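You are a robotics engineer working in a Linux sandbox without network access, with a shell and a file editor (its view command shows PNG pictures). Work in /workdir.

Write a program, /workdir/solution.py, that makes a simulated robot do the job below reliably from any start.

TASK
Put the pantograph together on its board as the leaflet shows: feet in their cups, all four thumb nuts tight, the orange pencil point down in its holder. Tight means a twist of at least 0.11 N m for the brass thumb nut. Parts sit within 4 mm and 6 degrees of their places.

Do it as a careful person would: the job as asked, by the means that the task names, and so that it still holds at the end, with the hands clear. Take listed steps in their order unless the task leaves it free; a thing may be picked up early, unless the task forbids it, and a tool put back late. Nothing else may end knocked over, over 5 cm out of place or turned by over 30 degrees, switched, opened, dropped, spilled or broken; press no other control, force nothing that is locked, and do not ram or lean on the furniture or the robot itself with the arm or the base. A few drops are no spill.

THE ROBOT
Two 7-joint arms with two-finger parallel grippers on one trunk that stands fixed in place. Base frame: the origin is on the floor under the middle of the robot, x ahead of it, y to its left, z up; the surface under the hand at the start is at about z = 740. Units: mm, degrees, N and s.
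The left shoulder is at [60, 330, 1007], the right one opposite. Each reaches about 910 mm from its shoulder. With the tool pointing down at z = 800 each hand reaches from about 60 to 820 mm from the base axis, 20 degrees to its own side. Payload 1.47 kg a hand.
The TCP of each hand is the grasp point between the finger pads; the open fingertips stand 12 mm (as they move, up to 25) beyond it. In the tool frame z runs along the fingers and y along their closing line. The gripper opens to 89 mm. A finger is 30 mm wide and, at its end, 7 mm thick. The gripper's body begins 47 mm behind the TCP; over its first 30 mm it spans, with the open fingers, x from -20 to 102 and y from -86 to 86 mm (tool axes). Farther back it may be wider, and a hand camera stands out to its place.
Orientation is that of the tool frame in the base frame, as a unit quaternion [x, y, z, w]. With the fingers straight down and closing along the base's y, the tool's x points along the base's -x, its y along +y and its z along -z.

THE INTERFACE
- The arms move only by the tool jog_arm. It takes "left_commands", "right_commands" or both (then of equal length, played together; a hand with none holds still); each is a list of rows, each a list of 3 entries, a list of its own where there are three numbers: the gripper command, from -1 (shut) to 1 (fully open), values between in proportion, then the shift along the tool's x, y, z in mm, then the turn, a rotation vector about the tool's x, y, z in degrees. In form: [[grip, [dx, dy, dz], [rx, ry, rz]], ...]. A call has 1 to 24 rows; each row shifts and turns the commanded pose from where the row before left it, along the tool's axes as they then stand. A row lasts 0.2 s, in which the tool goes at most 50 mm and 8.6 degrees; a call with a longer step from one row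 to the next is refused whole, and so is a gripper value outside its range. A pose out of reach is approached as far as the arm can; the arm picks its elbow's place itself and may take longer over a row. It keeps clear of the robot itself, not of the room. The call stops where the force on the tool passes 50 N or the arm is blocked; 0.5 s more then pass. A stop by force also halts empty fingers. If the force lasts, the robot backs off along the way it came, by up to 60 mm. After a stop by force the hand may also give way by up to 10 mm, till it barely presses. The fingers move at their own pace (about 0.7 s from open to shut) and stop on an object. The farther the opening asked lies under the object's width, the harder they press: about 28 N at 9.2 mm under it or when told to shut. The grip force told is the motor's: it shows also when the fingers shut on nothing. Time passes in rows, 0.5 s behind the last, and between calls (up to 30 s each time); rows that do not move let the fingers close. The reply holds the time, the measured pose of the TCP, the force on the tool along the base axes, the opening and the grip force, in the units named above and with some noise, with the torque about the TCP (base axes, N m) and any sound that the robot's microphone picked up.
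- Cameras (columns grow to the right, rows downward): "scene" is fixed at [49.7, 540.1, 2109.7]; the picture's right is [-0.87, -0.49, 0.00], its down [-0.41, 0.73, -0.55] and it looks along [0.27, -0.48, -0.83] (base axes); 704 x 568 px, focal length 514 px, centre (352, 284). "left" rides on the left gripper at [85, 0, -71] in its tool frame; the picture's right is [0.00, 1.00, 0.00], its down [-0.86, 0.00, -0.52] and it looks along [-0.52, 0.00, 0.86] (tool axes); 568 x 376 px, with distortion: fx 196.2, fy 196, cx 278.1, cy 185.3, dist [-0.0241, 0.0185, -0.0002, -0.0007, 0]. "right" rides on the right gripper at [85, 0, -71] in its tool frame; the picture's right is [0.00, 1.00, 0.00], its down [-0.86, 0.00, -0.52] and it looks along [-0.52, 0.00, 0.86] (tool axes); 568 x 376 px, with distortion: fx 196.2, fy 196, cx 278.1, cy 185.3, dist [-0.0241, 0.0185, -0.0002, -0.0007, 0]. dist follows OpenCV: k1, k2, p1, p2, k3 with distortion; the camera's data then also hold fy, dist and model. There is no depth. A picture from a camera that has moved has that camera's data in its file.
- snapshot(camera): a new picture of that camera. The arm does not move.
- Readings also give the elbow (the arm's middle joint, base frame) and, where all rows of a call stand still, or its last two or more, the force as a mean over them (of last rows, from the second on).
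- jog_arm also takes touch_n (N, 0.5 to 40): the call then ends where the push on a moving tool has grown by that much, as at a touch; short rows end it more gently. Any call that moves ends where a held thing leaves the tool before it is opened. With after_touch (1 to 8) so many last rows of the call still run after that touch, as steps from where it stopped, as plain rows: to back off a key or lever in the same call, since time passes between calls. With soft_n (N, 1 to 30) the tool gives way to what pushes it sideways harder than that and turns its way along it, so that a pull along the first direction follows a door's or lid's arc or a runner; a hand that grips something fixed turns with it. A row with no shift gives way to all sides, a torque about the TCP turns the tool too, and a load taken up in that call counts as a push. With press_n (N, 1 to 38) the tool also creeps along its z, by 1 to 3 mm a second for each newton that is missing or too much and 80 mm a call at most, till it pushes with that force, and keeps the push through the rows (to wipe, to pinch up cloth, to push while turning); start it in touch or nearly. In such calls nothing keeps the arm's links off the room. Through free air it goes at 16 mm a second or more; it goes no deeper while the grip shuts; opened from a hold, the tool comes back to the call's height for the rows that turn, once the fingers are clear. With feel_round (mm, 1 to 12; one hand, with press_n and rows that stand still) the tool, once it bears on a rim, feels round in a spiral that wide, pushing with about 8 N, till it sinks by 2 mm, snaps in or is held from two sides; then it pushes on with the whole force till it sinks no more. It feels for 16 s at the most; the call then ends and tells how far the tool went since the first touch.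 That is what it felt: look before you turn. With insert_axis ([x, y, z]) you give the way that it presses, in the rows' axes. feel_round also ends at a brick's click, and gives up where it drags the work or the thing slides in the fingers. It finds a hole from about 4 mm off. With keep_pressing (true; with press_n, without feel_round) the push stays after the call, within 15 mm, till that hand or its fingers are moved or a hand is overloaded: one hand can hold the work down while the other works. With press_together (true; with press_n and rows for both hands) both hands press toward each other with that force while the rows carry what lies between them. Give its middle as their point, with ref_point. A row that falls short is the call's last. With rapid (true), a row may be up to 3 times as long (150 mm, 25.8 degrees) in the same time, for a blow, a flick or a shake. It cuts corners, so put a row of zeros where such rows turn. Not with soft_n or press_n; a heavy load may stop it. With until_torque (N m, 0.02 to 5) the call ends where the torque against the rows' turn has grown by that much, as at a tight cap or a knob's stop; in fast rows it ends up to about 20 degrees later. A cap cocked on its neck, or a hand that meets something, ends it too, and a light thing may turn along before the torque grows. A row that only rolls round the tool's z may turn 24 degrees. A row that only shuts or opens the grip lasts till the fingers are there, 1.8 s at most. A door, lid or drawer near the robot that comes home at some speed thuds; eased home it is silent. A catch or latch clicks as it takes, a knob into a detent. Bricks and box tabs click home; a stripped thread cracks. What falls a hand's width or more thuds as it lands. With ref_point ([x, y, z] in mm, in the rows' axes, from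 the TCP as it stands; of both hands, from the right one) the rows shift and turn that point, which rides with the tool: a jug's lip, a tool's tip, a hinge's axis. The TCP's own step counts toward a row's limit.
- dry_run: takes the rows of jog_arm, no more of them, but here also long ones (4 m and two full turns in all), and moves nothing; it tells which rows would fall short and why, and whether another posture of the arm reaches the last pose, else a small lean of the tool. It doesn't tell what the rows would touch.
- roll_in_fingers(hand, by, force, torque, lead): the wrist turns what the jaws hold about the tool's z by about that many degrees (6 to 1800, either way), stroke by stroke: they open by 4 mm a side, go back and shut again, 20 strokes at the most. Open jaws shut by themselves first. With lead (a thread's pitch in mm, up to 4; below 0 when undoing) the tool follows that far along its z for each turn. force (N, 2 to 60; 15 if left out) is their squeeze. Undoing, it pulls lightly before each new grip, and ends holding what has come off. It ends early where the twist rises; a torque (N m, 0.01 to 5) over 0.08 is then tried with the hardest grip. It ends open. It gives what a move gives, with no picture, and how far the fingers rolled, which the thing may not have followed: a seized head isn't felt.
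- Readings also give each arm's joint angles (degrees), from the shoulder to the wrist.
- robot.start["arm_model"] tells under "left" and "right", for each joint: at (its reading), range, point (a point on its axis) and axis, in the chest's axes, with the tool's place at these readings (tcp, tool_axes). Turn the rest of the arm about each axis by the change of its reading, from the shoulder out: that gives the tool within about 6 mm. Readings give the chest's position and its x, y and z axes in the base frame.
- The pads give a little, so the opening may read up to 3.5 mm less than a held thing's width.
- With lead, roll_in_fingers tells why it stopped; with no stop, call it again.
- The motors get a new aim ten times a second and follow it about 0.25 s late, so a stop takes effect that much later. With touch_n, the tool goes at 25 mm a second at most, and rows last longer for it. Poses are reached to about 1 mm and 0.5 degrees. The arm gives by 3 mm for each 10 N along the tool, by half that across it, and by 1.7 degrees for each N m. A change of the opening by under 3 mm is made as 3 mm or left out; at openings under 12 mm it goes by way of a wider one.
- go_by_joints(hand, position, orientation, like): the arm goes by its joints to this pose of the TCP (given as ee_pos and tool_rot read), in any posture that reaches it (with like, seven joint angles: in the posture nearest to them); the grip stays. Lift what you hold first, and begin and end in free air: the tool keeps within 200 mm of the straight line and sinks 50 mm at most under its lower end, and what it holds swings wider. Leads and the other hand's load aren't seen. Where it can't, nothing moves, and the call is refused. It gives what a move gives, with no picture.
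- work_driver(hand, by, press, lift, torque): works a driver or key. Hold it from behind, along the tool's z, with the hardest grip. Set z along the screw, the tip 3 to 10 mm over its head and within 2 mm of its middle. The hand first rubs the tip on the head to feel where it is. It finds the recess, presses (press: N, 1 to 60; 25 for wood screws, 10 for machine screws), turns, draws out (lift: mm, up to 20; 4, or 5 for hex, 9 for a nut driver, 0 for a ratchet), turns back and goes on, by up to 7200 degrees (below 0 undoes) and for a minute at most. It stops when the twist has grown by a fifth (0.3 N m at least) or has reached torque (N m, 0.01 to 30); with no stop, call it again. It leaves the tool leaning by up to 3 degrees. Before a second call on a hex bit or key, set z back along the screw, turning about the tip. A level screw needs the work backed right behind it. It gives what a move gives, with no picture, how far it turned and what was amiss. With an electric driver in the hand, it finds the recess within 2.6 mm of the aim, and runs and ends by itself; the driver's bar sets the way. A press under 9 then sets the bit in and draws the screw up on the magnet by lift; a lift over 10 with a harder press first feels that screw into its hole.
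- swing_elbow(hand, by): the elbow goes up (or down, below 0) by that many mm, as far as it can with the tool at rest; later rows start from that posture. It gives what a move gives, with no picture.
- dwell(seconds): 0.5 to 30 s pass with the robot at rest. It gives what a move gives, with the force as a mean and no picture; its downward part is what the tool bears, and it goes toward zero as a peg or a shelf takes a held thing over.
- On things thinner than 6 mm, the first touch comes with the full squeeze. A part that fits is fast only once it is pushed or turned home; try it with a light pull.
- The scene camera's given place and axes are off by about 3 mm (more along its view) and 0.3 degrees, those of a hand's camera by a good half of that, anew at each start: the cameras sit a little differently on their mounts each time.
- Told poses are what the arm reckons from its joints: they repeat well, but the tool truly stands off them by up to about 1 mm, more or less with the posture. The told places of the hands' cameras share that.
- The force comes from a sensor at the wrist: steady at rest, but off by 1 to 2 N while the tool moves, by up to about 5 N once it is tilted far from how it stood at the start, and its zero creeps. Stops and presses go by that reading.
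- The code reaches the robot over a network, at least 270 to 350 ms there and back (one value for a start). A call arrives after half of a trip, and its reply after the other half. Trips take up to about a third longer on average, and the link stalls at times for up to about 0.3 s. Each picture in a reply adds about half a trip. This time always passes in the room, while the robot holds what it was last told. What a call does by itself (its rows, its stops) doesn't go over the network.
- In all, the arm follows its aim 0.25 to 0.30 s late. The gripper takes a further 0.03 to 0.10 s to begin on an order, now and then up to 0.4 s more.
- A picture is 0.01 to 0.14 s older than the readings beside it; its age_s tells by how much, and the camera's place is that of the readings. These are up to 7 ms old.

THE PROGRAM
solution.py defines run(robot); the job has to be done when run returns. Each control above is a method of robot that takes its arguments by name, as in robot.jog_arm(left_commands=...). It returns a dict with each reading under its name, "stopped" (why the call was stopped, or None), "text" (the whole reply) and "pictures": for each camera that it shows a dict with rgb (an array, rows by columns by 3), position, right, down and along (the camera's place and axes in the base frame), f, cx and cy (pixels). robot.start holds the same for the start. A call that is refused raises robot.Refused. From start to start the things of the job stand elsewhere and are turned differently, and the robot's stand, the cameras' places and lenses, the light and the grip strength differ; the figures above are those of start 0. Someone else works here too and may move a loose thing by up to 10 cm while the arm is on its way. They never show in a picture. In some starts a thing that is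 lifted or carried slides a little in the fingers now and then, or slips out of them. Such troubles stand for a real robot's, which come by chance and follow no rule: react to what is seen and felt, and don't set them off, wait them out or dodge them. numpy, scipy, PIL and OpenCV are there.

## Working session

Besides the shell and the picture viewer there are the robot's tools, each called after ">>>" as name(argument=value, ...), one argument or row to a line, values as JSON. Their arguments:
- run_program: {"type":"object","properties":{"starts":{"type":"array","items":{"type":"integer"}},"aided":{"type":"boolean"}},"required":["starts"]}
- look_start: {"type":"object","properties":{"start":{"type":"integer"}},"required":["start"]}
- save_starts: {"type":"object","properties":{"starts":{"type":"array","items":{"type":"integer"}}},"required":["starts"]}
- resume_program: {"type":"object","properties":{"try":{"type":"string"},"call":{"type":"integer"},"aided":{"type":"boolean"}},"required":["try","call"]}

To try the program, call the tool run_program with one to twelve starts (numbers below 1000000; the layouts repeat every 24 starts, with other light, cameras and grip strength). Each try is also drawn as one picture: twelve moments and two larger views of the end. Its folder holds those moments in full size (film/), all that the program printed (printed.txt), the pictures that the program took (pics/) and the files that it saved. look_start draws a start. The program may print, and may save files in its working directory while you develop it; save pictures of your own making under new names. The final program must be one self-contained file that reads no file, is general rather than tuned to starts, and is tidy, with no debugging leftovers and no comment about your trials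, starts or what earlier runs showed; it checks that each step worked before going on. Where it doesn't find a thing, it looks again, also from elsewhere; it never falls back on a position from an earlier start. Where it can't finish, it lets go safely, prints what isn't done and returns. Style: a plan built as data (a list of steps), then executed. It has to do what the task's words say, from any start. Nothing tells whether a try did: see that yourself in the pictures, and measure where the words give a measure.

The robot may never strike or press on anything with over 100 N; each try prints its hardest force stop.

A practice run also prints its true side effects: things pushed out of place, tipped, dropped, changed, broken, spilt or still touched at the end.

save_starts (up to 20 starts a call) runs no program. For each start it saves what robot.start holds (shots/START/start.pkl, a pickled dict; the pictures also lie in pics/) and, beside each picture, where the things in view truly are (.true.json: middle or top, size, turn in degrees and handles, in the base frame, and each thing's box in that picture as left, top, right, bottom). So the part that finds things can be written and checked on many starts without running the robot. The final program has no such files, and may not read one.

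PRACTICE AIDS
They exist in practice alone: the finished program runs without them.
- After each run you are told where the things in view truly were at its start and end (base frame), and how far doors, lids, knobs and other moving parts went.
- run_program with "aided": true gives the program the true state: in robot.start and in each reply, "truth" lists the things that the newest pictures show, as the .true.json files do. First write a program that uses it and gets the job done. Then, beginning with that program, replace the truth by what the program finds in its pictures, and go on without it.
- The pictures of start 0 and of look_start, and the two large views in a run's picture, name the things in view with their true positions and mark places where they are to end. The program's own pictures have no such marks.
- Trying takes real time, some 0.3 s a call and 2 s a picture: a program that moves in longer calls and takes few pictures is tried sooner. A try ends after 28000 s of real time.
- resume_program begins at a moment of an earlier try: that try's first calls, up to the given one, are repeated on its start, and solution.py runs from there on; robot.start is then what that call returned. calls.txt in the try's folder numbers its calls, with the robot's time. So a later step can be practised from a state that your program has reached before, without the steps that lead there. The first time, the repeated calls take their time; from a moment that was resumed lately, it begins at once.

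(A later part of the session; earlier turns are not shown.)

```bash
cd /workdir && cat src/35_plan.py src/40_arm.py
```

```text
# ---------------------------------------------------------------- choosing grips

class Relief:
    """The heights of everything on the table: as they are, grown sideways by three margins, and shrunk."""

    ORIGIN, STEP = FIELD[0, 0], 1.5

    def __init__(self, things, backdrop):
        self.top = cv2.resize(backdrop, None, fx=CELL / self.STEP, fy=CELL / self.STEP)
        solids = [thing.pose(piece.points) for thing in things for piece in thing.kind.solids]
        for points in sorted(solids, key=lambda points: points[:, 2].max()):
            hull = cv2.convexHull(np.round((points[:, :2] - self.ORIGIN) / self.STEP * 8).astype(np.int32))
            cv2.fillConvexPoly(self.top, hull, float(points[:, 2].max()), shift=3)
        self.tight, self.easy, self.wide = (cv2.dilate(self.top, disc(size)) for size in (3, 9, 21))
        self.firm = cv2.erode(self.top, disc(13))

    def height(self, points, layer):
        cells = np.rint((points[..., :2] - self.ORIGIN) / self.STEP).astype(int)
        return layer[np.clip(cells[..., 1], 0, layer.shape[0] - 1), np.clip(cells[..., 0], 0, layer.shape[1] - 1)]

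    def gap(self, poses, points, layer):
        """For each pose, how far the lowest of the points it carries stands above that layer."""
        gaps = [np.zeros(0)]
        for first in range(0, len(poses.p), 200):
            placed = poses[first:first + 200](points)
            gaps.append(np.min(placed[..., 2] - self.height(placed, layer), -1))
        return np.concatenate(gaps)

    def crowding(self, tools, opening):
        """How tight it is for a hand to come down to each of these poses; infinite where it cannot."""
        cost = np.zeros(len(tools.p))
        fingers, rest = hand_points(round(opening))
        for points, layer, need, price in ((fingers, self.tight, 1.2, np.inf), (rest, self.easy, 4.0, np.inf),
                                           (fingers, self.easy, 1.2, 2.0), (rest, self.wide, 12.0, 1.5)):
            left = np.isfinite(cost)
            cost[left] += np.where(self.gap(tools[left], points, layer) < need, price, 0.0)
        return cost


def awkwardness(side, tools, openings, relief=None, lift=35.0):
    """The cost of working at each of these tool poses; without a relief, that of the reach alone."""
    cost = np.where(tools.R[..., 2, 2] < -0.3, 1.5 * (1.0 + tools.R[..., 2, 2]), np.inf)
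    for height, share in ((0.0, 1.0), (lift, 0.3)):
        left = np.isfinite(cost)
        cost[left] += share * strain(side, tools[left].raised(height))
    for opening in np.unique(openings) if relief else ():
        left = np.isfinite(cost) & (openings == opening)
        cost[left] += relief.crowding(tools[left], opening)
    return cost


class Grips:
    """The ways of holding a kind of thing, as tool poses in its frame, and of putting it down for a new grip.

    Each of `ways` holds a tool pose, the width held, a price, and a further price for seating the thing so.
    `twins` are the turns about its z that leave it looking the same. Each of `rests` holds the turn
    in which it is let go, the turn in which it then comes to lie, and a price. `lift` takes it out of its seat.
    """

    def __init__(self, kind, ways, twins, play, rests, lift=24.0):
        tools, figures = stack([way[0] for way in ways]), np.array([way[1:] for way in ways], float)
        fits = ~inside(tools.inverse()(kind.points), hand_boxes(figures[:, 0].max() + play)[6:], 3.0)
        self.tools, (self.widths, self.prices, self.preferences) = tools[fits], figures[fits].T
        self.family = np.unique(np.round(self.tools.R.reshape(-1, 9), 2) + 0.0, axis=0, return_inverse=True)[1].ravel()
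        self.kind, self.openings, self.rests, self.lift = kind, self.widths + play, rests, lift
        self.twins = stack([spun(UP * angle) for angle in twins])

    def costs(self, side, pose, relief, among=slice(None)):
        """For each grip its least cost on the thing lying so, and the tool pose that gives it."""
        tools = (pose @ self.twins)[:, None] @ self.tools[among]
        cost = awkwardness(side, tools, self.openings[among], relief, self.lift + 11.0)
        best = cost.argmin(0), np.arange(cost.shape[1])
        return cost[best], tools[best]

    def shortlist(self, cost):
        """The cheapest possible grip of each slant."""
        order = np.argsort(cost)[:np.isfinite(cost).sum()]
        return order[np.unique(self.family[order], return_index=True)[1]]

    def lying(self, places, vector):
        """The thing turned so and resting on each of these places."""
        R = turn(vector)
        middle = R @ (self.kind.corners.max(0) + self.kind.corners.min(0)) / 2.0
        return places @ Pose((-middle[0], -middle[1], -(self.kind.corners @ R[2]).min()), R)

    def free_places(self, relief, vector):
        """Level places with room for the thing to lie in that turn, and a price for being near an edge."""
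        spots = np.array(list(itertools.product(np.arange(530.0, 860.0, 12.0), np.arange(-420.0, 481.0, 20.0), [0.0])))
        spots[:, 2] = relief.height(spots, relief.top)
        spots = spots[(spots[:, 2] > TABLE - 0.1) & (spots[:, 2] < BOARD_TOP + 0.1)]
        yaws = stack([spun(UP * yaw) for yaw in range(0, 360, 10)])
        places = Pose(np.repeat(spots, len(yaws.p), 0), np.tile(yaws.R, (len(spots), 1, 1)))
        body = self.lying(Pose(), vector)(self.kind.corners)
        footing = body[body[:, 2] < 1.5] * [1, 1, 0]
        footing = footing[np.unique(np.argmax(footing @ ring(1.0, 0.0, count=8).T, 0))]
        for layer in (relief.firm, relief.easy):
            places = places[np.all(abs(relief.height(places(footing), layer) - places.p[:, 2:]) < 0.5, 1)]
        places = places[relief.gap(places, self.lying(Pose(), vector)(self.kind.points), relief.easy) > -3.0]
        around = ring(26.0, 0.0, count=8)[:, None] + footing
        return places, 2.0 * np.mean(abs(relief.height(places(around.reshape(-1, 3)), relief.top) - places.p[:, 2:]) > 0.5, 1)

    def cheapest(self, costs, poses, relief):
        """For each pose of the thing: the least cost with one of the grips priced in `costs`, its hand and its number."""
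        best = np.full(len(poses.p), np.inf), np.full(len(poses.p), "right"), np.zeros(len(poses.p), int)
        for side, cost in costs.items():
            some = self.shortlist(cost)
            if len(some):
                total = cost[some] + awkwardness(side, poses[:, None] @ self.tools[some], self.openings[some], relief)
                better = total.min(1) < best[0]
                for old, new in zip(best, (total.min(1), np.full(len(better), side), some[total.argmin(1)])):
                    old[better] = new[better]
        return best

    def off_the_ground(self, vector):
        """Which grips keep the fingertips above the ground while the thing lies in that turn."""
        tools = self.lying(Pose(), vector) @ self.tools
        return (tools(box((-15, 15), (0,), (finger_tip(22.0),)))[..., 2].min(1) > 1.3) & (tools.R[:, 2, 2] < -0.3)

    def relay(self, relief, picks, wanted):
        """The best place to put the thing down on the way: cost, hand, grip and the pose to let go in.

        Where no wanted grip can be had from there, one that comes nearer to it from above will do.
        """
        best = (np.inf, None, None, None)
        further = 30.0 + self.prices + np.degrees(np.arccos(np.clip(-self.tools.R[:, 2, 2], -1.0, 1.0))) / 3.0
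        for released, settled, price in self.rests:
            puts = {side: np.where(self.off_the_ground(released), cost + self.prices, np.inf) for side, cost in picks.items()}
            takes = {side: np.where(self.off_the_ground(settled), np.minimum(cost, further), np.inf) for side, cost in wanted.items()}
            if price + min(map(np.min, puts.values())) + min(map(np.min, takes.values())) >= best[0]:
                continue
            places, total = self.free_places(relief, settled)
            edges = total + np.linalg.norm(places.p - [640.0, 0.0, TABLE], axis=1) / 300.0
            for keep, detail in ((1500, None), (60, relief)):
                chosen = np.argsort(total if detail else edges)[:keep]
                places, edges = places[chosen], edges[chosen]
                first, sides, grips = self.cheapest(puts, self.lying(places, released), detail)
                twins = self.twins[::max(1, len(self.twins.p) // 4)]
                second = np.min([self.cheapest(takes, self.lying(places, settled) @ twins[k], detail)[0] for k in range(len(twins.p))], 0)
                total = price + edges + first + np.minimum(second, 120.0)
            if len(total) and total.min() < best[0]:
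                k = total.argmin()
                best = (total[k], str(sides[k]), grips[k], self.lying(places[k], released))
        return best

    def free_place(self, relief, side, number):
        """A pose in which that hand can let go of the thing from that grip."""
        only = np.where(np.arange(len(self.prices)) == number, 0.0, np.inf)
        pose = self.relay(relief, {side: only}, {side: self.prices + 30.0 * (1.0 + self.tools.R[:, 2, 2])})[3]
        if pose is None:
            raise Trouble(f"there is no room to put the {self.kind.name} down")
        return pose


def pinch(point, R, across, deep):
    """The tool pose that has a point that far across its pads and that far behind the fingertips."""
    return Pose(point - R @ [across, 0.0, finger_tip(22.0) - deep], R)


def covered(tool, first, second):
    """The share of a line that lies between the pads."""
    line = tool.inverse()(np.linspace(first, second, 12))
    return np.mean((abs(line[:, 0]) < 14.0) & (line[:, 2] < finger_tip(24.0) - 1.0))


def peg_grips(x, width, top, roll=0.0):
    """Grips with a corner of the pads on a stud or the holder, by which a bar that lies on its side is rolled over."""
    for way, lean, sign, short in itertools.product((90, -90), range(50, 76, 5), (1, -1), (-2.0, 0.0, 1.5, 3.0, 4.5)):
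        corner = np.array([x, 0.0, 4.5]) - sign * short * heading(way)
        tool = pinch(corner, attitude(way, sign * lean), -15.0 * sign, 0.0)
        share = covered(tool, (x, 0, 4), (x, 0, top))
        if share > 0.4:
            yield spun([roll, 0, 0]) @ tool, width, 1.0 + 8.0 * (1.0 - share), np.inf


def bar_grips(kind, best_place, bulges, pegs=(), pitch=0.0):
    ways = [way for peg in pegs for way in peg_grips(*peg)]
    for place, way, lean in itertools.product(np.arange(24.0 - kind.half, kind.half - 23.0, 8.0), (0, 180), range(-20, 56, 5)):
        R, slant = attitude(way, lean), math.radians(abs(lean))
        for roll, width, depth in ((0, 20, 9), (0, 20, 5), (0, 20, 1.5), (180, 20, 9), (180, 20, 2), (90, 6, 6), (-90, 6, 6)):
            length = min(30.0, (depth + 2.0) * 2.0 / max(math.sin(2.0 * slant), 0.01))
            if length > (6.0 if kind is YELLOW else 12.0) and all(abs(place - x) > 30.0 for x in bulges) and (roll == 0 or lean % 10 == 0):
                tip = np.array([place, 0.0, 15.0 * math.sin(slant) - depth])
                price = ((place - best_place) / 55.0) ** 2 + (30.0 - length) / 12.0 + 2.0 * (depth < 3) + ((lean - 15) / 35.0) ** 2
                ways.append((spun([roll, 0, 0]) @ pinch(tip, R, 0.0, 0.0), width, price, 0.0))
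    upright = (0.0, pitch, 0.0)
    rests = [((roll, pitch, 0.0), upright, abs(roll) / 3.0) for roll in (0, 10, -10, 20, -20)]
    rests += [((roll, 0.0, 0.0), (roll, 0.0, 0.0), 10.0) for roll in (90, -90)]
    return Grips(kind, ways, (0, 180) if kind is YELLOW else (0,), 14.0, rests)


def pencil_grips():
    ways = [(pinch(UP * height, attitude(0, lean), 0.0, deep), 10, (lean / 50.0) ** 2 + 1.0 + (92.0 - height) / 30.0 - deep / 12.0, 0.0)
            for height, lean, deep in itertools.product((92, 75, 60), range(-110, 111, 10), (12, 7, 3))]
    ways += [(pinch(UP * height, attitude(0, lean), math.copysign(across, lean), 2.5), 10, 3.0 + (lean / 50.0) ** 2, 0.0)
             for height, lean, across in itertools.product((88, 70), range(-70, 71, 10), (8.0, 12.0))]
    return Grips(PENCIL, ways, range(0, 360, 15), 14.0, [((0, way, 0), (0, way, 0), 0.0) for way in (90, -90)], 48.0)


def nut_grips():
    """For seating, those are preferred in which the camera looks down the nut's axis."""
    ways = []
    for lean, across, deep in itertools.product(range(-180, 180, 5), (-11, -8, -4, 0, 4, 8, 11), (2, 4.5, 7, 10)):
        tool = pinch(np.zeros(3), attitude(0, lean), across, deep)
        share = covered(tool, -5.5 * UP, 5.5 * UP)
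        if share > 0.55:
            ways.append((tool, 24, 5.0 * (1.0 - share) + (across / 12.0) ** 2 + 2.0 / deep, 4.0 * (1.0 - unit(tool(CAMERA_IN_TOOL))[2])))
    rests = [((0, tilt, 0), (0, 0, 0), (tilt / 10.0) ** 2) for tilt in (0, 10, -10, 20, -20)]
    rests += [((0, tilt * 1.1, 0), (0, tilt, 0), 10.0) for tilt in (90, -90)] + [((0, 180, 0), (0, 180, 0), 10.0)]
    return Grips(NUT, ways, range(0, 360, 15), 10.0, rests)


GRIPS = {RED: bar_grips(RED, 0.0, (0, 110), [(0, 5.8, 20)]), GREEN: bar_grips(GREEN, 0.0, (55,), [(55, 5.8, 20)]),
         BLUE: bar_grips(BLUE, -45.0, (110,), [(110, 18, 17), (110, 18, 23, 180)], -4.9),
         YELLOW: bar_grips(YELLOW, 0.0, ()), PENCIL: pencil_grips(), NUT: nut_grips()}


# ---------------------------------------------------------------- moving

def pad_way(tool):
    """The way out of a grip: as near to straight up as the plane of the pads allows."""
    return unit(UP - tool.R[:, 1] * tool.R[2, 1])


def search_pattern(forward, spacing):
    """Level offsets to try one after the other: first none, and farthest along that way, in which the camera judges worst."""
    forward = unit(forward * [1.0, 1.0, 0.0])
    steps = ((0, 0), (-1, 0), (1, 0), (0, -1), (0, 1), (-2, 0), (2, 0), (-1, 1), (1, -1), (1, 1), (-1, -1))
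    return [spacing * (along * forward + aside * np.cross(UP, forward)) for along, aside in steps]


class Arm:
    """One arm: turns wanted poses into rows and keeps its newest readings."""

    def __init__(self, robot, side):
        self.robot, self.side = robot, side
        self.asked, self.mount = 89.0, Pose()
        self.read(robot.start)
        self.aim = self.tool

    def read(self, reply):
        side = self.side
        self.reply = reply
        self.tool = Pose(reply[side + "_ee_pos"], Rotation.from_quat(reply[side + "_tool_rot"]).as_matrix())
        self.force = np.array(reply[side + "_force"], float)
        self.torque = np.array(reply[side + "_ft_torque"], float)
        self.opening = float(reply[side + "_grip_width"])
        self.joints = np.array(reply[side + "_joint angles"], float)

    def row(self, start, end):
        step = start.inverse() @ end
        return [float(np.clip(self.asked / 44.5 - 1.0, -1.0, 1.0)), step.p.tolist(), turn_of(step.R).tolist()]

    def send(self, rows, end, **options):
        """Plays rows that lead to `end`; tells whether they all ran."""
        self.read(self.robot.jog_arm(**{self.side + "_commands": rows}, **options))
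        self.aim = end
        self.resync()
        return not self.reply["stopped"]

    def follow(self, poses, **options):
        for first in range(0, len(poses), 24):
            batch = [self.aim] + poses[first:first + 24]
            if not self.send([self.row(a, b) for a, b in zip(batch, batch[1:])], batch[-1], **options):
                return False
        return True

    def line(self, start, goal, step=40.0):
        """Poses on the straight way, turning the way round that the wrist allows."""
        first = angles_of(start.R)
        change = wrap(angles_of(goal.R) - first)
        if abs(change[0]) > 40.0:
            outward = [bearing(pose.p - SHOULDER[self.side]) for pose in (start, goal)]
            spins = [wrap(angles_of(pose.R)[0] - way) for pose, way in zip((start, goal), outward)]
            change[0] = spins[1] - spins[0] + outward[1] - outward[0]
        count = max(1, math.ceil(np.linalg.norm(goal.p - start.p) / step), math.ceil(np.abs(change).sum() / 8.4))
        return [Pose(start.p + (goal.p - start.p) * i / count, attitude(*(first + change * i / count)))
                for i in range(1, count + 1)]

    def move(self, goal, step=40.0, **options):
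        return self.follow(self.line(self.aim, goal, step), **options)

    def travel(self, goal, relief, load=()):
        """Goes up, across and down to a pose, as low as the hand and the points it carries allow."""
        points = np.vstack([*hand_points(round(self.opening)), *load])
        least_bend = min(30.0, *posture(self.side, stack([self.aim, goal]))[2]) - 1.0
        height = min(self.aim.p[2], goal.p[2])
        for _ in range(8):
            up, over = (pose.raised(max(0.0, height - pose.p[2])) for pose in (self.aim, goal))
            across = [eased(self.side, pose, FULL_REACH, least_bend) for pose in [up] + self.line(up, over, 30.0)]
            lack = 12.0 - relief.gap(stack(across), points, relief.wide).min()
            if lack < 0.0 or height > 1000.0:
                break
            height += lack + 3.0
        poses = [self.aim]
        for pose in self.line(self.aim, across[0], 20.0) + across + self.line(across[-1], goal, 20.0):
            if np.linalg.norm(pose.p - poses[-1].p) > 0.01 or np.abs(pose.R - poses[-1].R).max() > 1e-4:
                poses += self.line(poses[-1], pose, 48.0)
        twisted = np.cumsum(abs(np.diff(posture(self.side, stack(poses + [goal]))[1])))
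        for stretch in np.unique(twisted // 45.0):
            part = [pose for pose, twist in zip(poses[1:] + [goal], twisted) if twist // 45.0 == stretch]
            if not self.follow(part) or self.correct(part[-1], 3.0) > 6.0:
                raise Trouble(f"the {self.side} hand did not get to {np.round(goal.p)}: {self.reply['stopped'] or 'out of reach'}")
            self.tidy()

    def jump(self, goal):
        """Goes by the joints, high over the table, into the posture with the elbow on top."""
        mirror = 1.0 if self.side == "right" else -1.0
        _, twist, bend, spin = posture(self.side, goal)
        like = [mirror * bearing(goal.p - SHOULDER[self.side]), 15.0, 0.0, 110.0, mirror * twist, bend, mirror * spin]
        self.read(self.robot.go_by_joints(hand=self.side, position=goal.p.tolist(), like=[float(angle) for angle in like],
                                          orientation=Rotation.from_matrix(goal.R).as_quat().tolist()))
        self.aim = goal
        self.resync()

    def resync(self):
        if self.reply["stopped"] or np.linalg.norm(self.tool.p - self.aim.p) > 6.0:
            self.aim = self.tool

    def tidy(self):
        """Brings the elbow back on top: rows let it drift, until the shoulder runs out of travel."""
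        aim = self.aim
        if 28.0 < abs(self.joints[2]) < 75.0 and self.joints[1] > 12.0:
            self.robot.swing_elbow(hand=self.side, by=250.0)
            self.rest()
            self.correct(aim, 2.0)
        elif abs(self.joints[2]) > 28.0:
            self.move(eased(self.side, aim.raised(max(0.0, SAFE_HEIGHT - aim.p[2]))))
            self.jump(self.aim)
            self.move(aim, 25.0)

    def correct(self, goal, within, tries=1):
        """Makes up for what the measured pose lacks of the goal; gives the distance that is left."""
        for _ in range(tries):
            if max(np.linalg.norm(goal.p - self.tool.p), 1.4 * np.linalg.norm(turn_of(goal.R @ self.tool.R.T))) < within:
                break
            self.aim = self.tool
            self.follow(self.line(self.aim, goal, 8.0) + [goal] * 3)
        return np.linalg.norm(goal.p - self.tool.p)

    def settle(self, goal, within=0.25, tries=4):
        self.follow(self.line(self.aim, goal, 8.0) + [goal] * 3)
        self.correct(goal, within, tries)

    def lower(self, height, force=3.0):
        """Goes gently down to that height, on past what only rubs; gives the height at which the hand ends."""
        for _ in range(5):
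            before = self.tool.p[2]
            if self.move(self.aim.raised(height - self.aim.p[2]), 1.5, touch_n=force) or before - self.tool.p[2] < 1.0:
                break
        return self.tool.p[2]

    def insert(self, goal, depth, spacing):
        """Comes down on a pose at the bottom of a fit that deep, trying round about; tells whether it got in."""
        for offset in search_pattern(goal.R[:, 0], spacing):
            self.settle(goal.shifted(offset).raised(depth + 3.0))
            left = self.lower(goal.p[2] - 2.5, 4.0) - goal.p[2]
            note("insert", offset, left, self.tool.p - goal.p, self.force)
            if left < 0.6 * depth:
                return True
            self.move(self.aim.raised(depth + 4.0 - left), 4.0)
        return False

    def swing_back(self, goal, held):
        """Goes back to a pose by turning about the upright axis of what stands between the fingers; gives the angle."""
        now, then = self.aim @ held, goal @ held
        angle = (then.yaw - now.yaw + 20.0) % 360.0 - 20.0
        self.follow([now.shifted((then.p - now.p) * share) @ spun(UP * angle * share) @ held.inverse()
                     for share in np.linspace(0.0, 1.0, math.ceil(abs(angle) / 8.01) + 1)[1:]] + [goal])
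        self.tidy()
        self.correct(goal, 1.1)
        return angle

    def grip(self, opening):
        self.asked = opening
        self.send([self.row(self.aim, self.aim)], self.aim)
        return self.opening

    def withdraw(self, opening):
        self.grip(opening)
        self.move(self.aim.shifted(30.0 * pad_way(self.tool)), 10.0, touch_n=8.0)

    def rest(self):
        self.read(self.robot.dwell(seconds=0.5))

    def look(self):
        self.rest()
        return View(self.robot.snapshot(camera=self.side)["pictures"][self.side], self.tool, self.opening, self.mount)

    def facing(self, point, distance, swing, high, lean=0.0):
        """A tool pose that has the point `high` degrees above the middle of the picture, from about that far.

        The hand is spun by `swing` from having its camera outward, and leans outward as far as the reach asks.
        """
        for lean in np.arange(lean, lean + 31.0, 5.0):
            R = attitude(bearing(point - SHOULDER[self.side]), lean) @ turn(-UP * swing)
            sight = R @ turn([0.0, high - CAMERA_TILT, 0.0]) @ UP
            tool = Pose(point - sight * distance - R @ CAMERA_IN_TOOL, R)
            if posture(self.side, tool)[0] < EASY_REACH:
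                break
        return eased(self.side, tool)
```

```bash
cd /workdir && cat src/30_find.py src/60_bars.py src/80_pencil.py; cat dbg.py
```

```text
# ---------------------------------------------------------------- finding things

CELL = 3.0
FIELD = np.stack(np.meshgrid(np.arange(430.0, 1030.0, CELL), np.arange(-640.0, 680.0, CELL)), -1)
PATCH = np.stack(np.meshgrid(np.arange(-40.0, 41.0), np.arange(-40.0, 41.0), [0.0]), -1)[:, :, 0]


def disc(size):
    return cv2.getStructuringElement(cv2.MORPH_ELLIPSE, (size, size))


def seen_from_above(view, image, z):
    """A picture's values laid out on the level plane at that height, and where they are known."""
    pixels = view.project(np.dstack([FIELD, np.full(FIELD.shape[:2], z)]))
    free = view.sample(pixels, view.free)
    return view.sample(pixels, image) * free, free


def best_rectangles(evidence, length, width, rim, step):
    """For each yaw, the place where a rectangle of that size stands out most; best first."""
    half = int(math.hypot(length, width) / 2 / CELL + rim / CELL) + 1
    offsets = np.stack(np.meshgrid(*[np.arange(-half, half + 1) * CELL] * 2), -1)
    found = []
    for yaw in np.arange(0.0, 180.0, step):
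        along, across = abs(offsets @ heading(yaw)[:2]), abs(offsets @ heading(yaw + 90)[:2])
        inside = (along < length / 2) & (across < width / 2)
        around = (along < length / 2 + rim) & (across < width / 2 + rim) & ~inside
        kernel = (inside / inside.sum() - 0.7 * around / around.sum()).astype(np.float32)
        _, score, _, (col, row) = cv2.minMaxLoc(cv2.filter2D(evidence, -1, kernel, borderType=cv2.BORDER_CONSTANT))
        found.append((score, FIELD[row, col], yaw))
    return sorted(found, key=lambda item: -item[0])


def merged(views, tone, z):
    layers = [seen_from_above(view, view.tone(tone), z) for view in views]
    return sum(layer[0] for layer in layers) / np.maximum(sum(layer[1] for layer in layers), 0.5)


def likeness(views, points, tone):
    """How much the pictures show that tone at these points, where they show them."""
    free = np.array([view.at(points, view.free) for view in views])
    values = np.array([view.at(points, view.tone(tone)) for view in views])
    return float((free * values).sum() / (free.sum() + 0.2 * len(points)))


def find_board(kind, views):
    white = merged(views, "white", BOARD_TOP)
    _, (x, y), yaw = best_rectangles(white, 380.0, 250.0, 12.0, 2.0)[0]
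    tries = []
    for way in (yaw, yaw + 180.0):
        pose, _ = fit(SHEET, flat(x, y, BOARD_TOP, way), views, (9, 9, 0, 0, 0, 3), (8, 4, 2))
        tries.append(fit(kind, pose, views, (3, 3, 0, 0, 0, 1), (4, 2, 1.5)))
    pose, support = max(tries, key=lambda item: item[1])
    return pose if support > 0.3 else None


def find_trays(views, board):
    """The wooden side boards left and right of the board."""
    wood = merged(views, "wood", TRAY_TOP) * (FIELD[..., 0] > 500.0)
    trays = []
    for kind, sign in ((STAND_TRAY, 1.0), (RACK_TRAY, -1.0)):
        _, (x, y), yaw = best_rectangles(wood * (sign * (FIELD[..., 1] - board.p[1]) > 0), 280.0, 180.0, 12.0, 2.0)[0]
        trays.append(Thing(kind, fit(kind, flat(x, y, TRAY_TOP, wrap(2 * yaw) / 2), views, (6, 6, 0, 0, 0, 2), (5, 3, 2))[0]))
    return trays


def find_backdrop(views, board):
    """Heights over the field: the table, a little less past its edges, and the leaflet leaning back behind the board."""
    local = abs(board.inverse()(np.dstack([FIELD, np.zeros(FIELD.shape[:2])])))
    outside = np.maximum(local[..., 0] - 190.0, local[..., 1] - 125.0)
    colour = np.dstack([sum(seen_from_above(view, view.rgb[..., k].copy(), TABLE)[0] for view in views) for k in range(3)])
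    hue = colour / (colour.sum(-1, keepdims=True) + 1.0)
    usual = np.median(hue[(outside > 6.0) & (outside < 30.0)], 0)
    table = cv2.morphologyEx((np.linalg.norm(hue - usual, axis=-1) < 0.035).astype(np.uint8), cv2.MORPH_OPEN, disc(7))
    cv2.fillConvexPoly(table, cv2.convexHull(cv2.findNonZero(table | (outside < 0.0))), 1)
    paper = (merged(views, "white", TABLE) > 0.5) & (outside > 15.0) & (FIELD[..., 0] > board.p[0] + 100.0)
    behind = np.cumsum(np.maximum.accumulate(cv2.morphologyEx(paper.astype(np.uint8), cv2.MORPH_OPEN, disc(5)), 1), 1) * CELL
    return (TABLE - 1.0 + table + np.minimum(3.0 * behind, 270.0)).astype(np.float32)


def on_ray(view, point, z):
    return view.pose.p + (point - view.pose.p) * (z - view.pose.p[2]) / (point[2] - view.pose.p[2])


def dark_parts_shown(kind, pose, views):
    """How dark the pictures are where a bar's feet or pencil holder would show beside its body."""
    total = count = 0.0
    for view in views:
        region = np.zeros_like(view.free)
        for piece in kind.solids:
            if piece.tone == "black":
                view.paint(region, pose(piece.points), 1.0)
        view.paint(region, pose(kind.fitted[0].points), 0.0, 1)
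        region *= view.free
        total, count = total + (region * view.tone("black")).sum(), count + region.sum()
    return total / (count + 10.0)


def best_fit(kind, guesses, views, slack, bonus=lambda pose: 0.0):
    """The best of several guesses at a thing's pose, refined, and how well the pictures bear it out."""
    tries = [(0.0, guess, 0.0) for guess in guesses]
    for keep, reaches in ((len(tries), (6, 4)), (4, (4, 3, 2, 1.5))):
        fits = [fit(kind, pose, views, slack, reaches) for _, pose, _ in tries[:keep]]
        tries = sorted(((support + bonus(pose), pose, support) for pose, support in fits), key=lambda item: -item[0])
    return tries[0][1:]


def showing(views, point, count):
    """The nearest few pictures that show a point."""
    views = [view for view in views if view.at([point], view.free)[0] > 0.5]
    return sorted(views, key=lambda view: np.linalg.norm(view.pose.p - point))[:count]


def find_rod(views, tone, half, width):
    """The pose, x along it, of a long thing of that tone that lies about level."""
    line = np.linspace(-half + 6, half - 6, 24)[:, None] * [1.0, 0.0, 0.0]
    sightings = [(0.15, None)]
    for view in views:
        evidence, _ = seen_from_above(view, view.tone(tone), 765.0)
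        if evidence.sum() > width * half / 30.0:
            _, (x, y), yaw = best_rectangles(evidence, 2.0 * half, width, 12.0, 3.0)[0]
            for z in np.arange(TABLE + 4.0, TABLE + 48.0, 4.0):
                pose = Pose(on_ray(view, np.array([x, y, 765.0]), z), turn(UP * yaw))
                sightings.append((likeness(views, pose(line), tone), pose))
    pose = max(sightings, key=lambda item: item[0])[1]
    if pose is None:
        return None
    shifts = np.arange(-half - 80.0, half + 81.0, 2.0)
    line = pose(shifts[:, None] * [1.0, 0.0, 0.0])
    shown = np.array([view.at(line, view.free) > 0.9 for view in views])
    values = np.where(shown, [view.at(line, view.tone(tone)) for view in views], 0.0)
    evidence = (values.max(0) + values.sum(0) / np.maximum(shown.sum(0), 1) - 0.6) * shown.any(0)
    return pose @ Pose([shifts[np.argmax(np.convolve(evidence, np.ones(round(half) + 1), "same"))], 0.0, 0.0])


def find_bar(kind, views):
    pose = find_rod(views, kind.tone, kind.half, 18.0)
    if pose is None:
        return None
    views = showing(views, pose.p, 4)
    turns = [(0.0, 0.0)] if kind is YELLOW else [(way, roll) for way in (0, 180) for roll in (0, 100, -100, 180)]
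    shifts = (0.0, 10.0, 20.0) if kind is BLUE else (0.0,)
    guesses = [pose @ spun(UP * way) @ Pose([shift, 0, 0], turn([roll, 0, 0])) for way, roll in turns for shift in shifts]
    pose, support = best_fit(kind, guesses, views, (8, 6, 6, 4, 5, 4),
                             lambda pose: 0.5 * dark_parts_shown(kind, pose, views) + 0.05 * pose.R[2, 2])
    return pose if support > 0.3 else None


def find_pencil(views):
    """The pencil's pose: its point, with z toward the blunt end."""
    standing = np.min([merged(views, "orange", z) for z in (808.0, 824.0, 840.0)], 0)
    _, score, _, (col, row) = cv2.minMaxLoc(cv2.GaussianBlur(standing, (0, 0), 1.0))
    if score > 0.15:
        guesses = [Pose((*FIELD[row, col], TRAY_TOP))]
    else:
        lying = find_rod(views, "orange", 46.0, 10.0)
        if lying is None:
            return None
        guesses = [lying @ Pose(R=turn([0, way, 0])) @ Pose(-60.0 * UP) for way in (90.0, -90.0)]
    pose, support = best_fit(PENCIL, guesses, showing(views, guesses[0](80.0 * UP), 4), (4, 4, 2, 3, 3, 0))
    return pose if support > 0.3 else None


def brass_spots(views):
    """Places that look like a thumb nut, clearest first."""
    total = weight = 0.0
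    for view in views:
        pixels = view.project(np.dstack([FIELD, np.full(FIELD.shape[:2], TABLE + 15.0)]))
        seen = view.sample(pixels, view.free) / (1.0 + np.sum((FIELD - view.pose.p[:2]) ** 2, -1) / 200.0 ** 2) ** 2
        total, weight = total + seen * view.sample(pixels, view.tone("brass")), weight + seen
    brass = (total / (weight + 0.05)).astype(np.float32)
    score = cv2.GaussianBlur(brass, (0, 0), 2.0) - 0.7 * cv2.GaussianBlur(brass, (0, 0), 7.0)
    spots = []
    while len(spots) < 8:
        _, best, _, (col, row) = cv2.minMaxLoc(score)
        if best < 0.15:
            break
        spots.append(np.array([*FIELD[row, col], TABLE + 15.0]))
        cv2.circle(score, (col, row), 6, 0.0, -1)
    return spots


def find_nut(views, spot):
    """The pose of the nut near a spot, from close pictures; z points away from its collar."""
    rays = []
    for view in views:
        region = np.zeros_like(view.free)
        view.paint(region, spot + lathe((17, -10), (17, 10)), 1.0)
        weight = view.sample(view.project(spot + PATCH), view.tone("brass") * view.free * region)
        if weight.sum() > 60.0:
            way = unit(spot + np.tensordot(weight, PATCH, 2) / weight.sum() - view.pose.p)
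            rays.append((np.eye(3) - np.outer(way, way), view.pose.p))
    if len(rays) < 2:
        return None
    middle = np.linalg.solve(sum(across for across, _ in rays) + 0.02 * np.eye(3),
                             sum(across @ eye for across, eye in rays) + 0.02 * spot)
    turns = [np.zeros(3), heading(0) * 180.0] + [heading(way) * tilt for tilt in (30, 60, 90, 130) for way in range(0, 360, 45)]
    pose, support = best_fit(NUT, [Pose(middle, turn(vector)) for vector in turns], views, (4, 4, 4, 12, 12, 0))
    return pose if support > 0.4 else None


# ---------------------------------------------------------------- the bars

def spanning(first, second, offset=0.0):
    """The pose of a level bar with two of its points over these; `offset` is their middle along it."""
    return Pose((first + second) / 2.0, turn(UP * bearing(second - first))) @ Pose([-offset, 0.0, 0.0])


def bar_place(kind, where):
    """Where a bar belongs, going by what it is to rest on; `where` gives the pose of a kind of thing."""
    if kind in (RED, GREEN):
        board = where(BOARD)
        return spanning(*board([PIVOT, APEX] if kind is RED else [TRACER, BLUE_JOINT])).raised(17.0)
    red, green = where(RED), where(GREEN)
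    if kind is BLUE:
        return spanning(red([110, 0, 0]), green([55, 0, 0]), -55.0).raised(6.0)
    return spanning(green([-55, 0, 0]), red([0, 0, 0])).raised(6.0)


def misfit(kind, pose, place):
    """How far the worse end of a bar is from its place: sideways, and in height."""
    ends = box((12.0 - kind.half, kind.half - 12.0), (0,), (0,))
    way = -1 if kind is YELLOW and pose.R[:, 0] @ place.R[:, 0] < 0 else 1
    miss = pose(ends)[::way] - place(ends)
    return np.linalg.norm(miss[:, :2], axis=1).max(), abs(miss[:, 2]).max()


def sighted(bench, thing, views):
    """Where these pictures show a thing whose place is known, with their own small error."""
    shown = [view.without(bench.movables(thing)) for view in views]
    pose, share = fit(thing.kind, thing.pose, shown, (1.5, 1.5, 1.5, 0, 0, 0.3), (3, 2, 1.5, 1.5))
    return pose if share > 0.4 else thing.pose


def turned_like(place, pose):
    """The place, end for end if the pose has it that way round."""
    return place @ spun(UP * 180.0 * (place.R[:, 0] @ pose.R[:, 0] < 0))


def seat_bar(bench, kind, doubt):
    thing, clear = bench.parts[kind], 3.0 + {RED: 15.0, GREEN: 3.0, BLUE: 18.0, YELLOW: 18.0}[kind]
    planned = bench.fetch(thing, bar_place(kind, bench.where), doubt)
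    hold, arm = bench.hold, bench.hold.arm
    views = bench.sight_over(planned.raised(clear + 22.0), 30.0)
    place = turned_like(bar_place(kind, lambda other: sighted(bench, bench.things[other], views)), planned)
    arm.move(hold.tool_for(place).raised(clear + 22.0))
    for offset in search_pattern(place.R[:, 0], 1.3):
        tool = hold.tool_for(place).shifted(offset)
        arm.settle(tool.raised(clear))
        left = arm.lower(tool.p[2] - 2.0) - tool.p[2]
        f = arm.force, arm.torque
        hold.gauge([arm.look()])
        note("seat", kind.name, offset, left, misfit(kind, thing.pose, place), arm.tool.p - tool.p, *f)
        if misfit(kind, thing.pose, place)[1] < min(4.0, clear - 3.6):
            return bench.let_go()
        arm.move(arm.aim.raised(clear + 4.0), 4.0)
    raise Trouble(f"the {kind.name} does not go down in its place")


def bar_seated(bench, kind, look):
    thing = bench.parts[kind]
    views = bench.inspect(bar_place(kind, bench.where).p, BAR_LOOKS[look])
    place = bar_place(kind, bench.where)
    board = sighted(bench, bench.board, views)
    above = [bench.parts[other] for other in (BLUE, YELLOW) if other is not kind] + bench.nuts
    guesses = [turned_like(place, thing.pose), thing.pose]
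    pose, share = best_fit(kind, guesses, [view.without(above) for view in views], (3, 3, 3, 2, 3, 2))
    thing.pose = bench.board.pose @ board.inverse() @ pose
    aside, high = misfit(kind, thing.pose, place)
    note("check", kind.name, share, aside, high, place.inverse()(thing.pose(box((12.0 - kind.half, kind.half - 12.0), (0,), (0,)))).ravel(), board.p - bench.board.pose.p)
    if share < 0.4 or aside > 3.5 or high > (2.0 if kind in (RED, GREEN) else 4.0):
        return False
    bench.seat(thing, flat(*thing.pose.p[:2], place.p[2], thing.pose.yaw))
    return True


# ---------------------------------------------------------------- the pencil

HOLDER_DEPTH = 40.0


def in_holder(blue):
    """The pencil's pose with its point on the board, in the blue bar's holder."""
    return Pose((*blue([110.0, 0.0, 0.0])[:2], BOARD_TOP))


def seat_pencil(bench, doubt):
    planned = bench.fetch(bench.parts[PENCIL], in_holder(bench.where(BLUE)), doubt)
    views = bench.sight_over(planned.raised(HOLDER_DEPTH + 14.0), 26.0)
    arm = bench.hold.arm
    tool = bench.hold.tool_for(Pose(in_holder(sighted(bench, bench.parts[BLUE], views)).p, planned.R))
    arm.move(tool.raised(HOLDER_DEPTH + 14.0))
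    if not arm.insert(tool, HOLDER_DEPTH, 2.5):
        raise Trouble("the pencil does not go into its holder")
    bench.let_go()


def pencil_seated(bench, look):
    views = bench.inspect(in_holder(bench.where(BLUE))(70.0 * UP), BAR_LOOKS[look])
    thing, place = bench.parts[PENCIL], in_holder(bench.where(BLUE))
    holder = Thing(HOLDER, place)
    pose, share = best_fit(PENCIL, [place, place.raised(10.0)], [view.without([holder]) for view in views], (2, 2, 4, 2, 2, 0))
    note("pencil_seated", share, pose.p - place.p, pose)
    if share > 0.4:
        thing.pose = pose
    return share > 0.4 and np.linalg.norm(pose(20.0 * UP) - place(20.0 * UP)) < 4.0 and pose.tilt < 6.0


import time, pickle, traceback
np.set_printoptions(precision=2, suppress=True, linewidth=250)
LOG = open('log.txt', 'a', buffering=1); T0 = time.time(); STATE = dict(calls=0, clock=0, pics=2)
def short(x):
    if isinstance(x, Pose): return f'<{x.p.round(1)} y{x.yaw:.1f} t{x.tilt:.1f}>' if x.p.ndim == 1 else '<poses>'
    if isinstance(x, (float, np.floating)): return f'{x:.2f}'
    if isinstance(x, (tuple, list)): return '(' + ' '.join(map(short, x)) + ')' if len(x) < 7 else '[..]'
    if isinstance(x, Thing): return x.kind.name
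    if isinstance(x, Kind): return x.name
    if isinstance(x, Arm): return x.side
    if isinstance(x, np.ndarray): return str(x) if x.size < 13 else '[.]'
    return str(x) if isinstance(x, (str, int, bool, type(None), np.integer, np.bool_, np.str_)) else '.'
def note(*a): print(f'[{time.time()-T0:.0f}s c{STATE["calls"]} p{STATE["pics"]}]', *map(short, a), file=LOG)
def traced(owner, name, args=True):
    f = getattr(owner, name) if owner else globals()[name]
    def g(*a, **k):
        try: r = f(*a, **k)
        except Trouble as e: note(name, 'TROUBLE', str(e)); raise
        note(name, *(a[1 if owner else 0:] if args else ()), '->', r); return r
    setattr(owner, name, g) if owner else globals().__setitem__(name, g)
_read = Arm.read
def read(self, reply):
    _read(self, reply); STATE['clock'] = reply.get('clock')
    if reply.get('stopped') and 'as was asked' not in str(reply['stopped']) and 'amount asked' not in str(reply['stopped']): note('STOP', self.side, reply['stopped'][:70])
    if 'sound' in reply['text'].lower() or 'heard' in reply['text'].lower(): note('SOUND', [l for l in reply['text'].splitlines() if 'sound' in l.lower() or 'heard' in l.lower()])
    if abs(self.joints[4]) > 100 or self.joints[5] < 3 or abs(self.joints[6]) > 170: note('JOINTS', self.side, self.joints.round())
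    print(STATE['calls'], self.side[0], self.tool.p.round(), angles_of(self.tool.R).round(), 'J', self.joints.round(), 'E', np.round(reply[self.side + '_elbow']), 'P', np.round(posture(self.side, self.tool)), 'w', self.opening, 'F', self.force, self.torque, file=JLOG)
JLOG = open('joints.txt', 'a', buffering=1)
Arm.read = read
VIEWS = []
_look = Arm.look
def look(self):
    v = _look(self); STATE['pics'] += 1; v.n = STATE['pics']
    VIEWS.append(dict(n=v.n, side=self.side, tool=(self.tool.p, self.tool.R), opening=self.opening, mount=(self.mount.p, self.mount.R))); pickle.dump(VIEWS, open('views.pkl', 'wb')); return v
Arm.look = look
FITS = []
_fit = fit
def fit(kind, pose, views, slack, *a, **k):
    r = _fit(kind, pose, views, slack, *a, **k)
    import sys
    who = sys._getframe(1).f_code.co_name
    if who not in ('best_fit', '<listcomp>', 'find_board', 'find_trays'):
        note('  fit', who, kind, [v.n for v in views][:6], 's', r[1], r[0], 'd', (pose.inverse() @ r[0]).p, turn_of(pose.R.T @ r[0].R))
    return r
class Counting:
    def __init__(self, robot): self._r = robot
    def __getattr__(self, n):
        f = getattr(self._r, n)
        if n in ('start', 'Refused'): return f
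        def g(*a, **k):
            STATE['calls'] += 1; return f(*a, **k)
        return g
for n in ('pick', 'put_down', 'locate', 'nut_spots', 'review', 'recover'): traced(Bench, n)
_gauge = Hold.gauge
def gauge(self, views):
    before = self.pose
    try: _gauge(self, views)
    finally: note('gauge', self.thing, self.pose, 'd', self.pose.p - before.p, turn_of(self.pose.R @ before.R.T), 'w', self.arm.opening, 'tool', angles_of(self.arm.tool.R).round())
Hold.gauge = gauge
traced(Grips, 'relay', False)
for n in ('find_bar', 'find_pencil', 'find_nut'): traced(None, n)
def P_(p): return None if p is None else (p.p, p.R)
def save(bench, name='state'):
    pickle.dump(dict(parts={k.name: P_(t.pose) for k, t in bench.parts.items()}, board=P_(bench.board.pose), trays=[P_(t.pose) for t in bench.trays],
        nuts=[P_(t.pose) for t in bench.nuts], backdrop=bench.backdrop, mounts={s: P_(a.mount) for s, a in bench.arms.items()}, calls=STATE['calls'],
        parked=set(bench.parked), seated=[t in bench.seated for t in [*bench.parts.values(),*bench.nuts]], fitted={(k.name,x):bench.nuts.index(n) for (k,x),n in bench.fitted.items()}, asked={s: a.asked for s, a in bench.arms.items()}), open(name + '.pkl', 'wb')); note('SAVED', name)
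def load(robot, path):
    import glob, zlib, base64
    st = pickle.loads(zlib.decompress(base64.b64decode(path))); bench = Bench(robot); Q = lambda p: None if p is None else Pose(*p)
    for k, t in bench.parts.items(): t.pose = Q(st['parts'][k.name])
    bench.board.pose = Q(st['board']); bench.trays = [Thing(k, Q(p)) for k, p in zip((STAND_TRAY, RACK_TRAY), st['trays'])]
    bench.nuts = [Thing(NUT, Q(p)) for p in st['nuts']]; bench.backdrop = st['backdrop']; bench.parked = st.get('parked', set())
    bench.fitted = {({k.name: k for k in bench.parts}[k], x): bench.nuts[i] for (k, x), i in st.get('fitted', {}).items()}
    bench.seated += [t for t, s in zip([*bench.parts.values(),*bench.nuts], st.get('seated', [1,1,1,1])) if s]
    for s, a in bench.arms.items(): a.mount = Q(st['mounts'][s]); a.asked = st.get('asked', {}).get(s, 89.0)
    return bench
def guarded(f):
    def run(robot):
        try: f(Counting(robot))
        except Exception as e: print(repr(e)[:200]); print(traceback.format_exc(), file=LOG)
    return run
```

```bash
cd /workdir; grep -nE "STEP|RETRY|stroke|tight|SOUND" runs/027_start12/log.txt | cut -c1-200 | head -60
```

```text
9:[126s c50 p16] STEP 0 find the board and the parts None 90.50
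31:[274s c101 p27] STEP 1 set the red bar in its place None 186.20
52:[412s c155 p38] STEP 2 set the green bar in its place None 280.40
84:[645s c243 p55] STEP 3 set the blue bar in its place None 441.70
105:[793s c295 p66] STEP 4 set the yellow bar in its place None 533.50
127:[1027s c364 p76] STEP 5 set a nut on the red bar's middle stud None 659.20
129:[1030s c365 p76] stroke left <[-0.  -0.  18.1] y0.0 t180.0> 103.90 240.00
154:[1649s c449 p79] tight 0.21 146.32
158:[1670s c461 p82] STEP 6 tighten the nut on the red bar's middle stud None 919.50
182:[1884s c528 p92] STEP 7 set a nut on the red bar's end stud None 1046.50
184:[1886s c529 p92] stroke left <[-0.  -0.  23.1] y-0.0 t150.0> 28.40 96.00
196:[2012s c568 p95] tight 0.03 2148.63
210:[2160s c593 p95] tight 0.02 1871.99
230:[2412s c632 p95] tight 0.02 1299.88
250:[2667s c671 p95] tight 0.06 726.16
266:[2877s c701 p95] tight 0.03 356.81
280:[3050s c727 p95] tight 0.02 98.91
288:[3114s c742 p95] tight 0.18 33.43
292:[3145s c754 p98] STEP 8 tighten the nut on the red bar's end stud None 1478.40
325:[3443s c844 p108] STEP 9 set a nut on the green bar's tracer stud None 1645.00
327:[3448s c845 p108] stroke left <[-0.  -0.  18.1] y0.0 t180.0> 95.33 240.00
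331:[3491s c864 p111] RETRY tighten the nut on the green bar's tracer stud something is in the way of the fingers at the thumb nut
339:[3550s c886 p117] stroke left <[-0.  -0.  18.1] y0.0 t180.0> 95.33 240.00
343:[3612s c905 p120] RETRY tighten the nut on the green bar's tracer stud something is in the way of the fingers at the thumb nut
355:[3747s c961 p134] stroke left <[-0.  -0.  18.1] y0.0 t180.0> 95.31 240.00
359:[3808s c980 p137] RETRY tighten the nut on the green bar's tracer stud something is in the way of the fingers at the thumb nut
367:[3868s c1002 p143] stroke left <[-0.  -0.  18.1] y0.0 t180.0> 95.33 240.00
371:[3926s c1021 p146] RETRY tighten the nut on the green bar's tracer stud something is in the way of the fingers at the thumb nut
379:[3981s c1043 p152] stroke left <[-0.   0.  18.1] y-0.0 t175.0> 87.33 224.00
383:[4032s c1062 p155] RETRY tighten the nut on the green bar's tracer stud something is in the way of the fingers at the thumb nut
395:[4148s c1115 p169] stroke left <[-4.  -0.  18.1] y0.0 t180.0> 95.32 240.00
399:[4206s c1134 p172] RETRY tighten the nut on the green bar's tracer stud something is in the way of the fingers at the thumb nut
407:[4261s c1156 p178] stroke left <[ 4.  -0.  18.1] y0.0 t170.0> 103.34 256.00
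411:[4312s c1172 p181] RETRY tighten the nut on the green bar's tracer stud something is in the way of the fingers at the thumb nut
419:[4362s c1194 p187] stroke left <[-4.   0.  18.1] y-0.0 t175.0> 87.33 224.00
429:[4803s c1236 p190] RETRY tighten the nut on the green bar's tracer stud the fingers did not close on the nut as they should
445:[4952s c1307 p210] RETRY tighten the nut on the green bar's tracer stud the thumb nut is not to be found
459:[5035s c1340 p220] RETRY tighten the nut on the green bar's tracer stud the thumb nut is no longer where it was
460:[5035s c1340 p220] STEP 10 tighten the nut on the green bar's tracer stud the thumb nut is no longer where it was 2632.80
```

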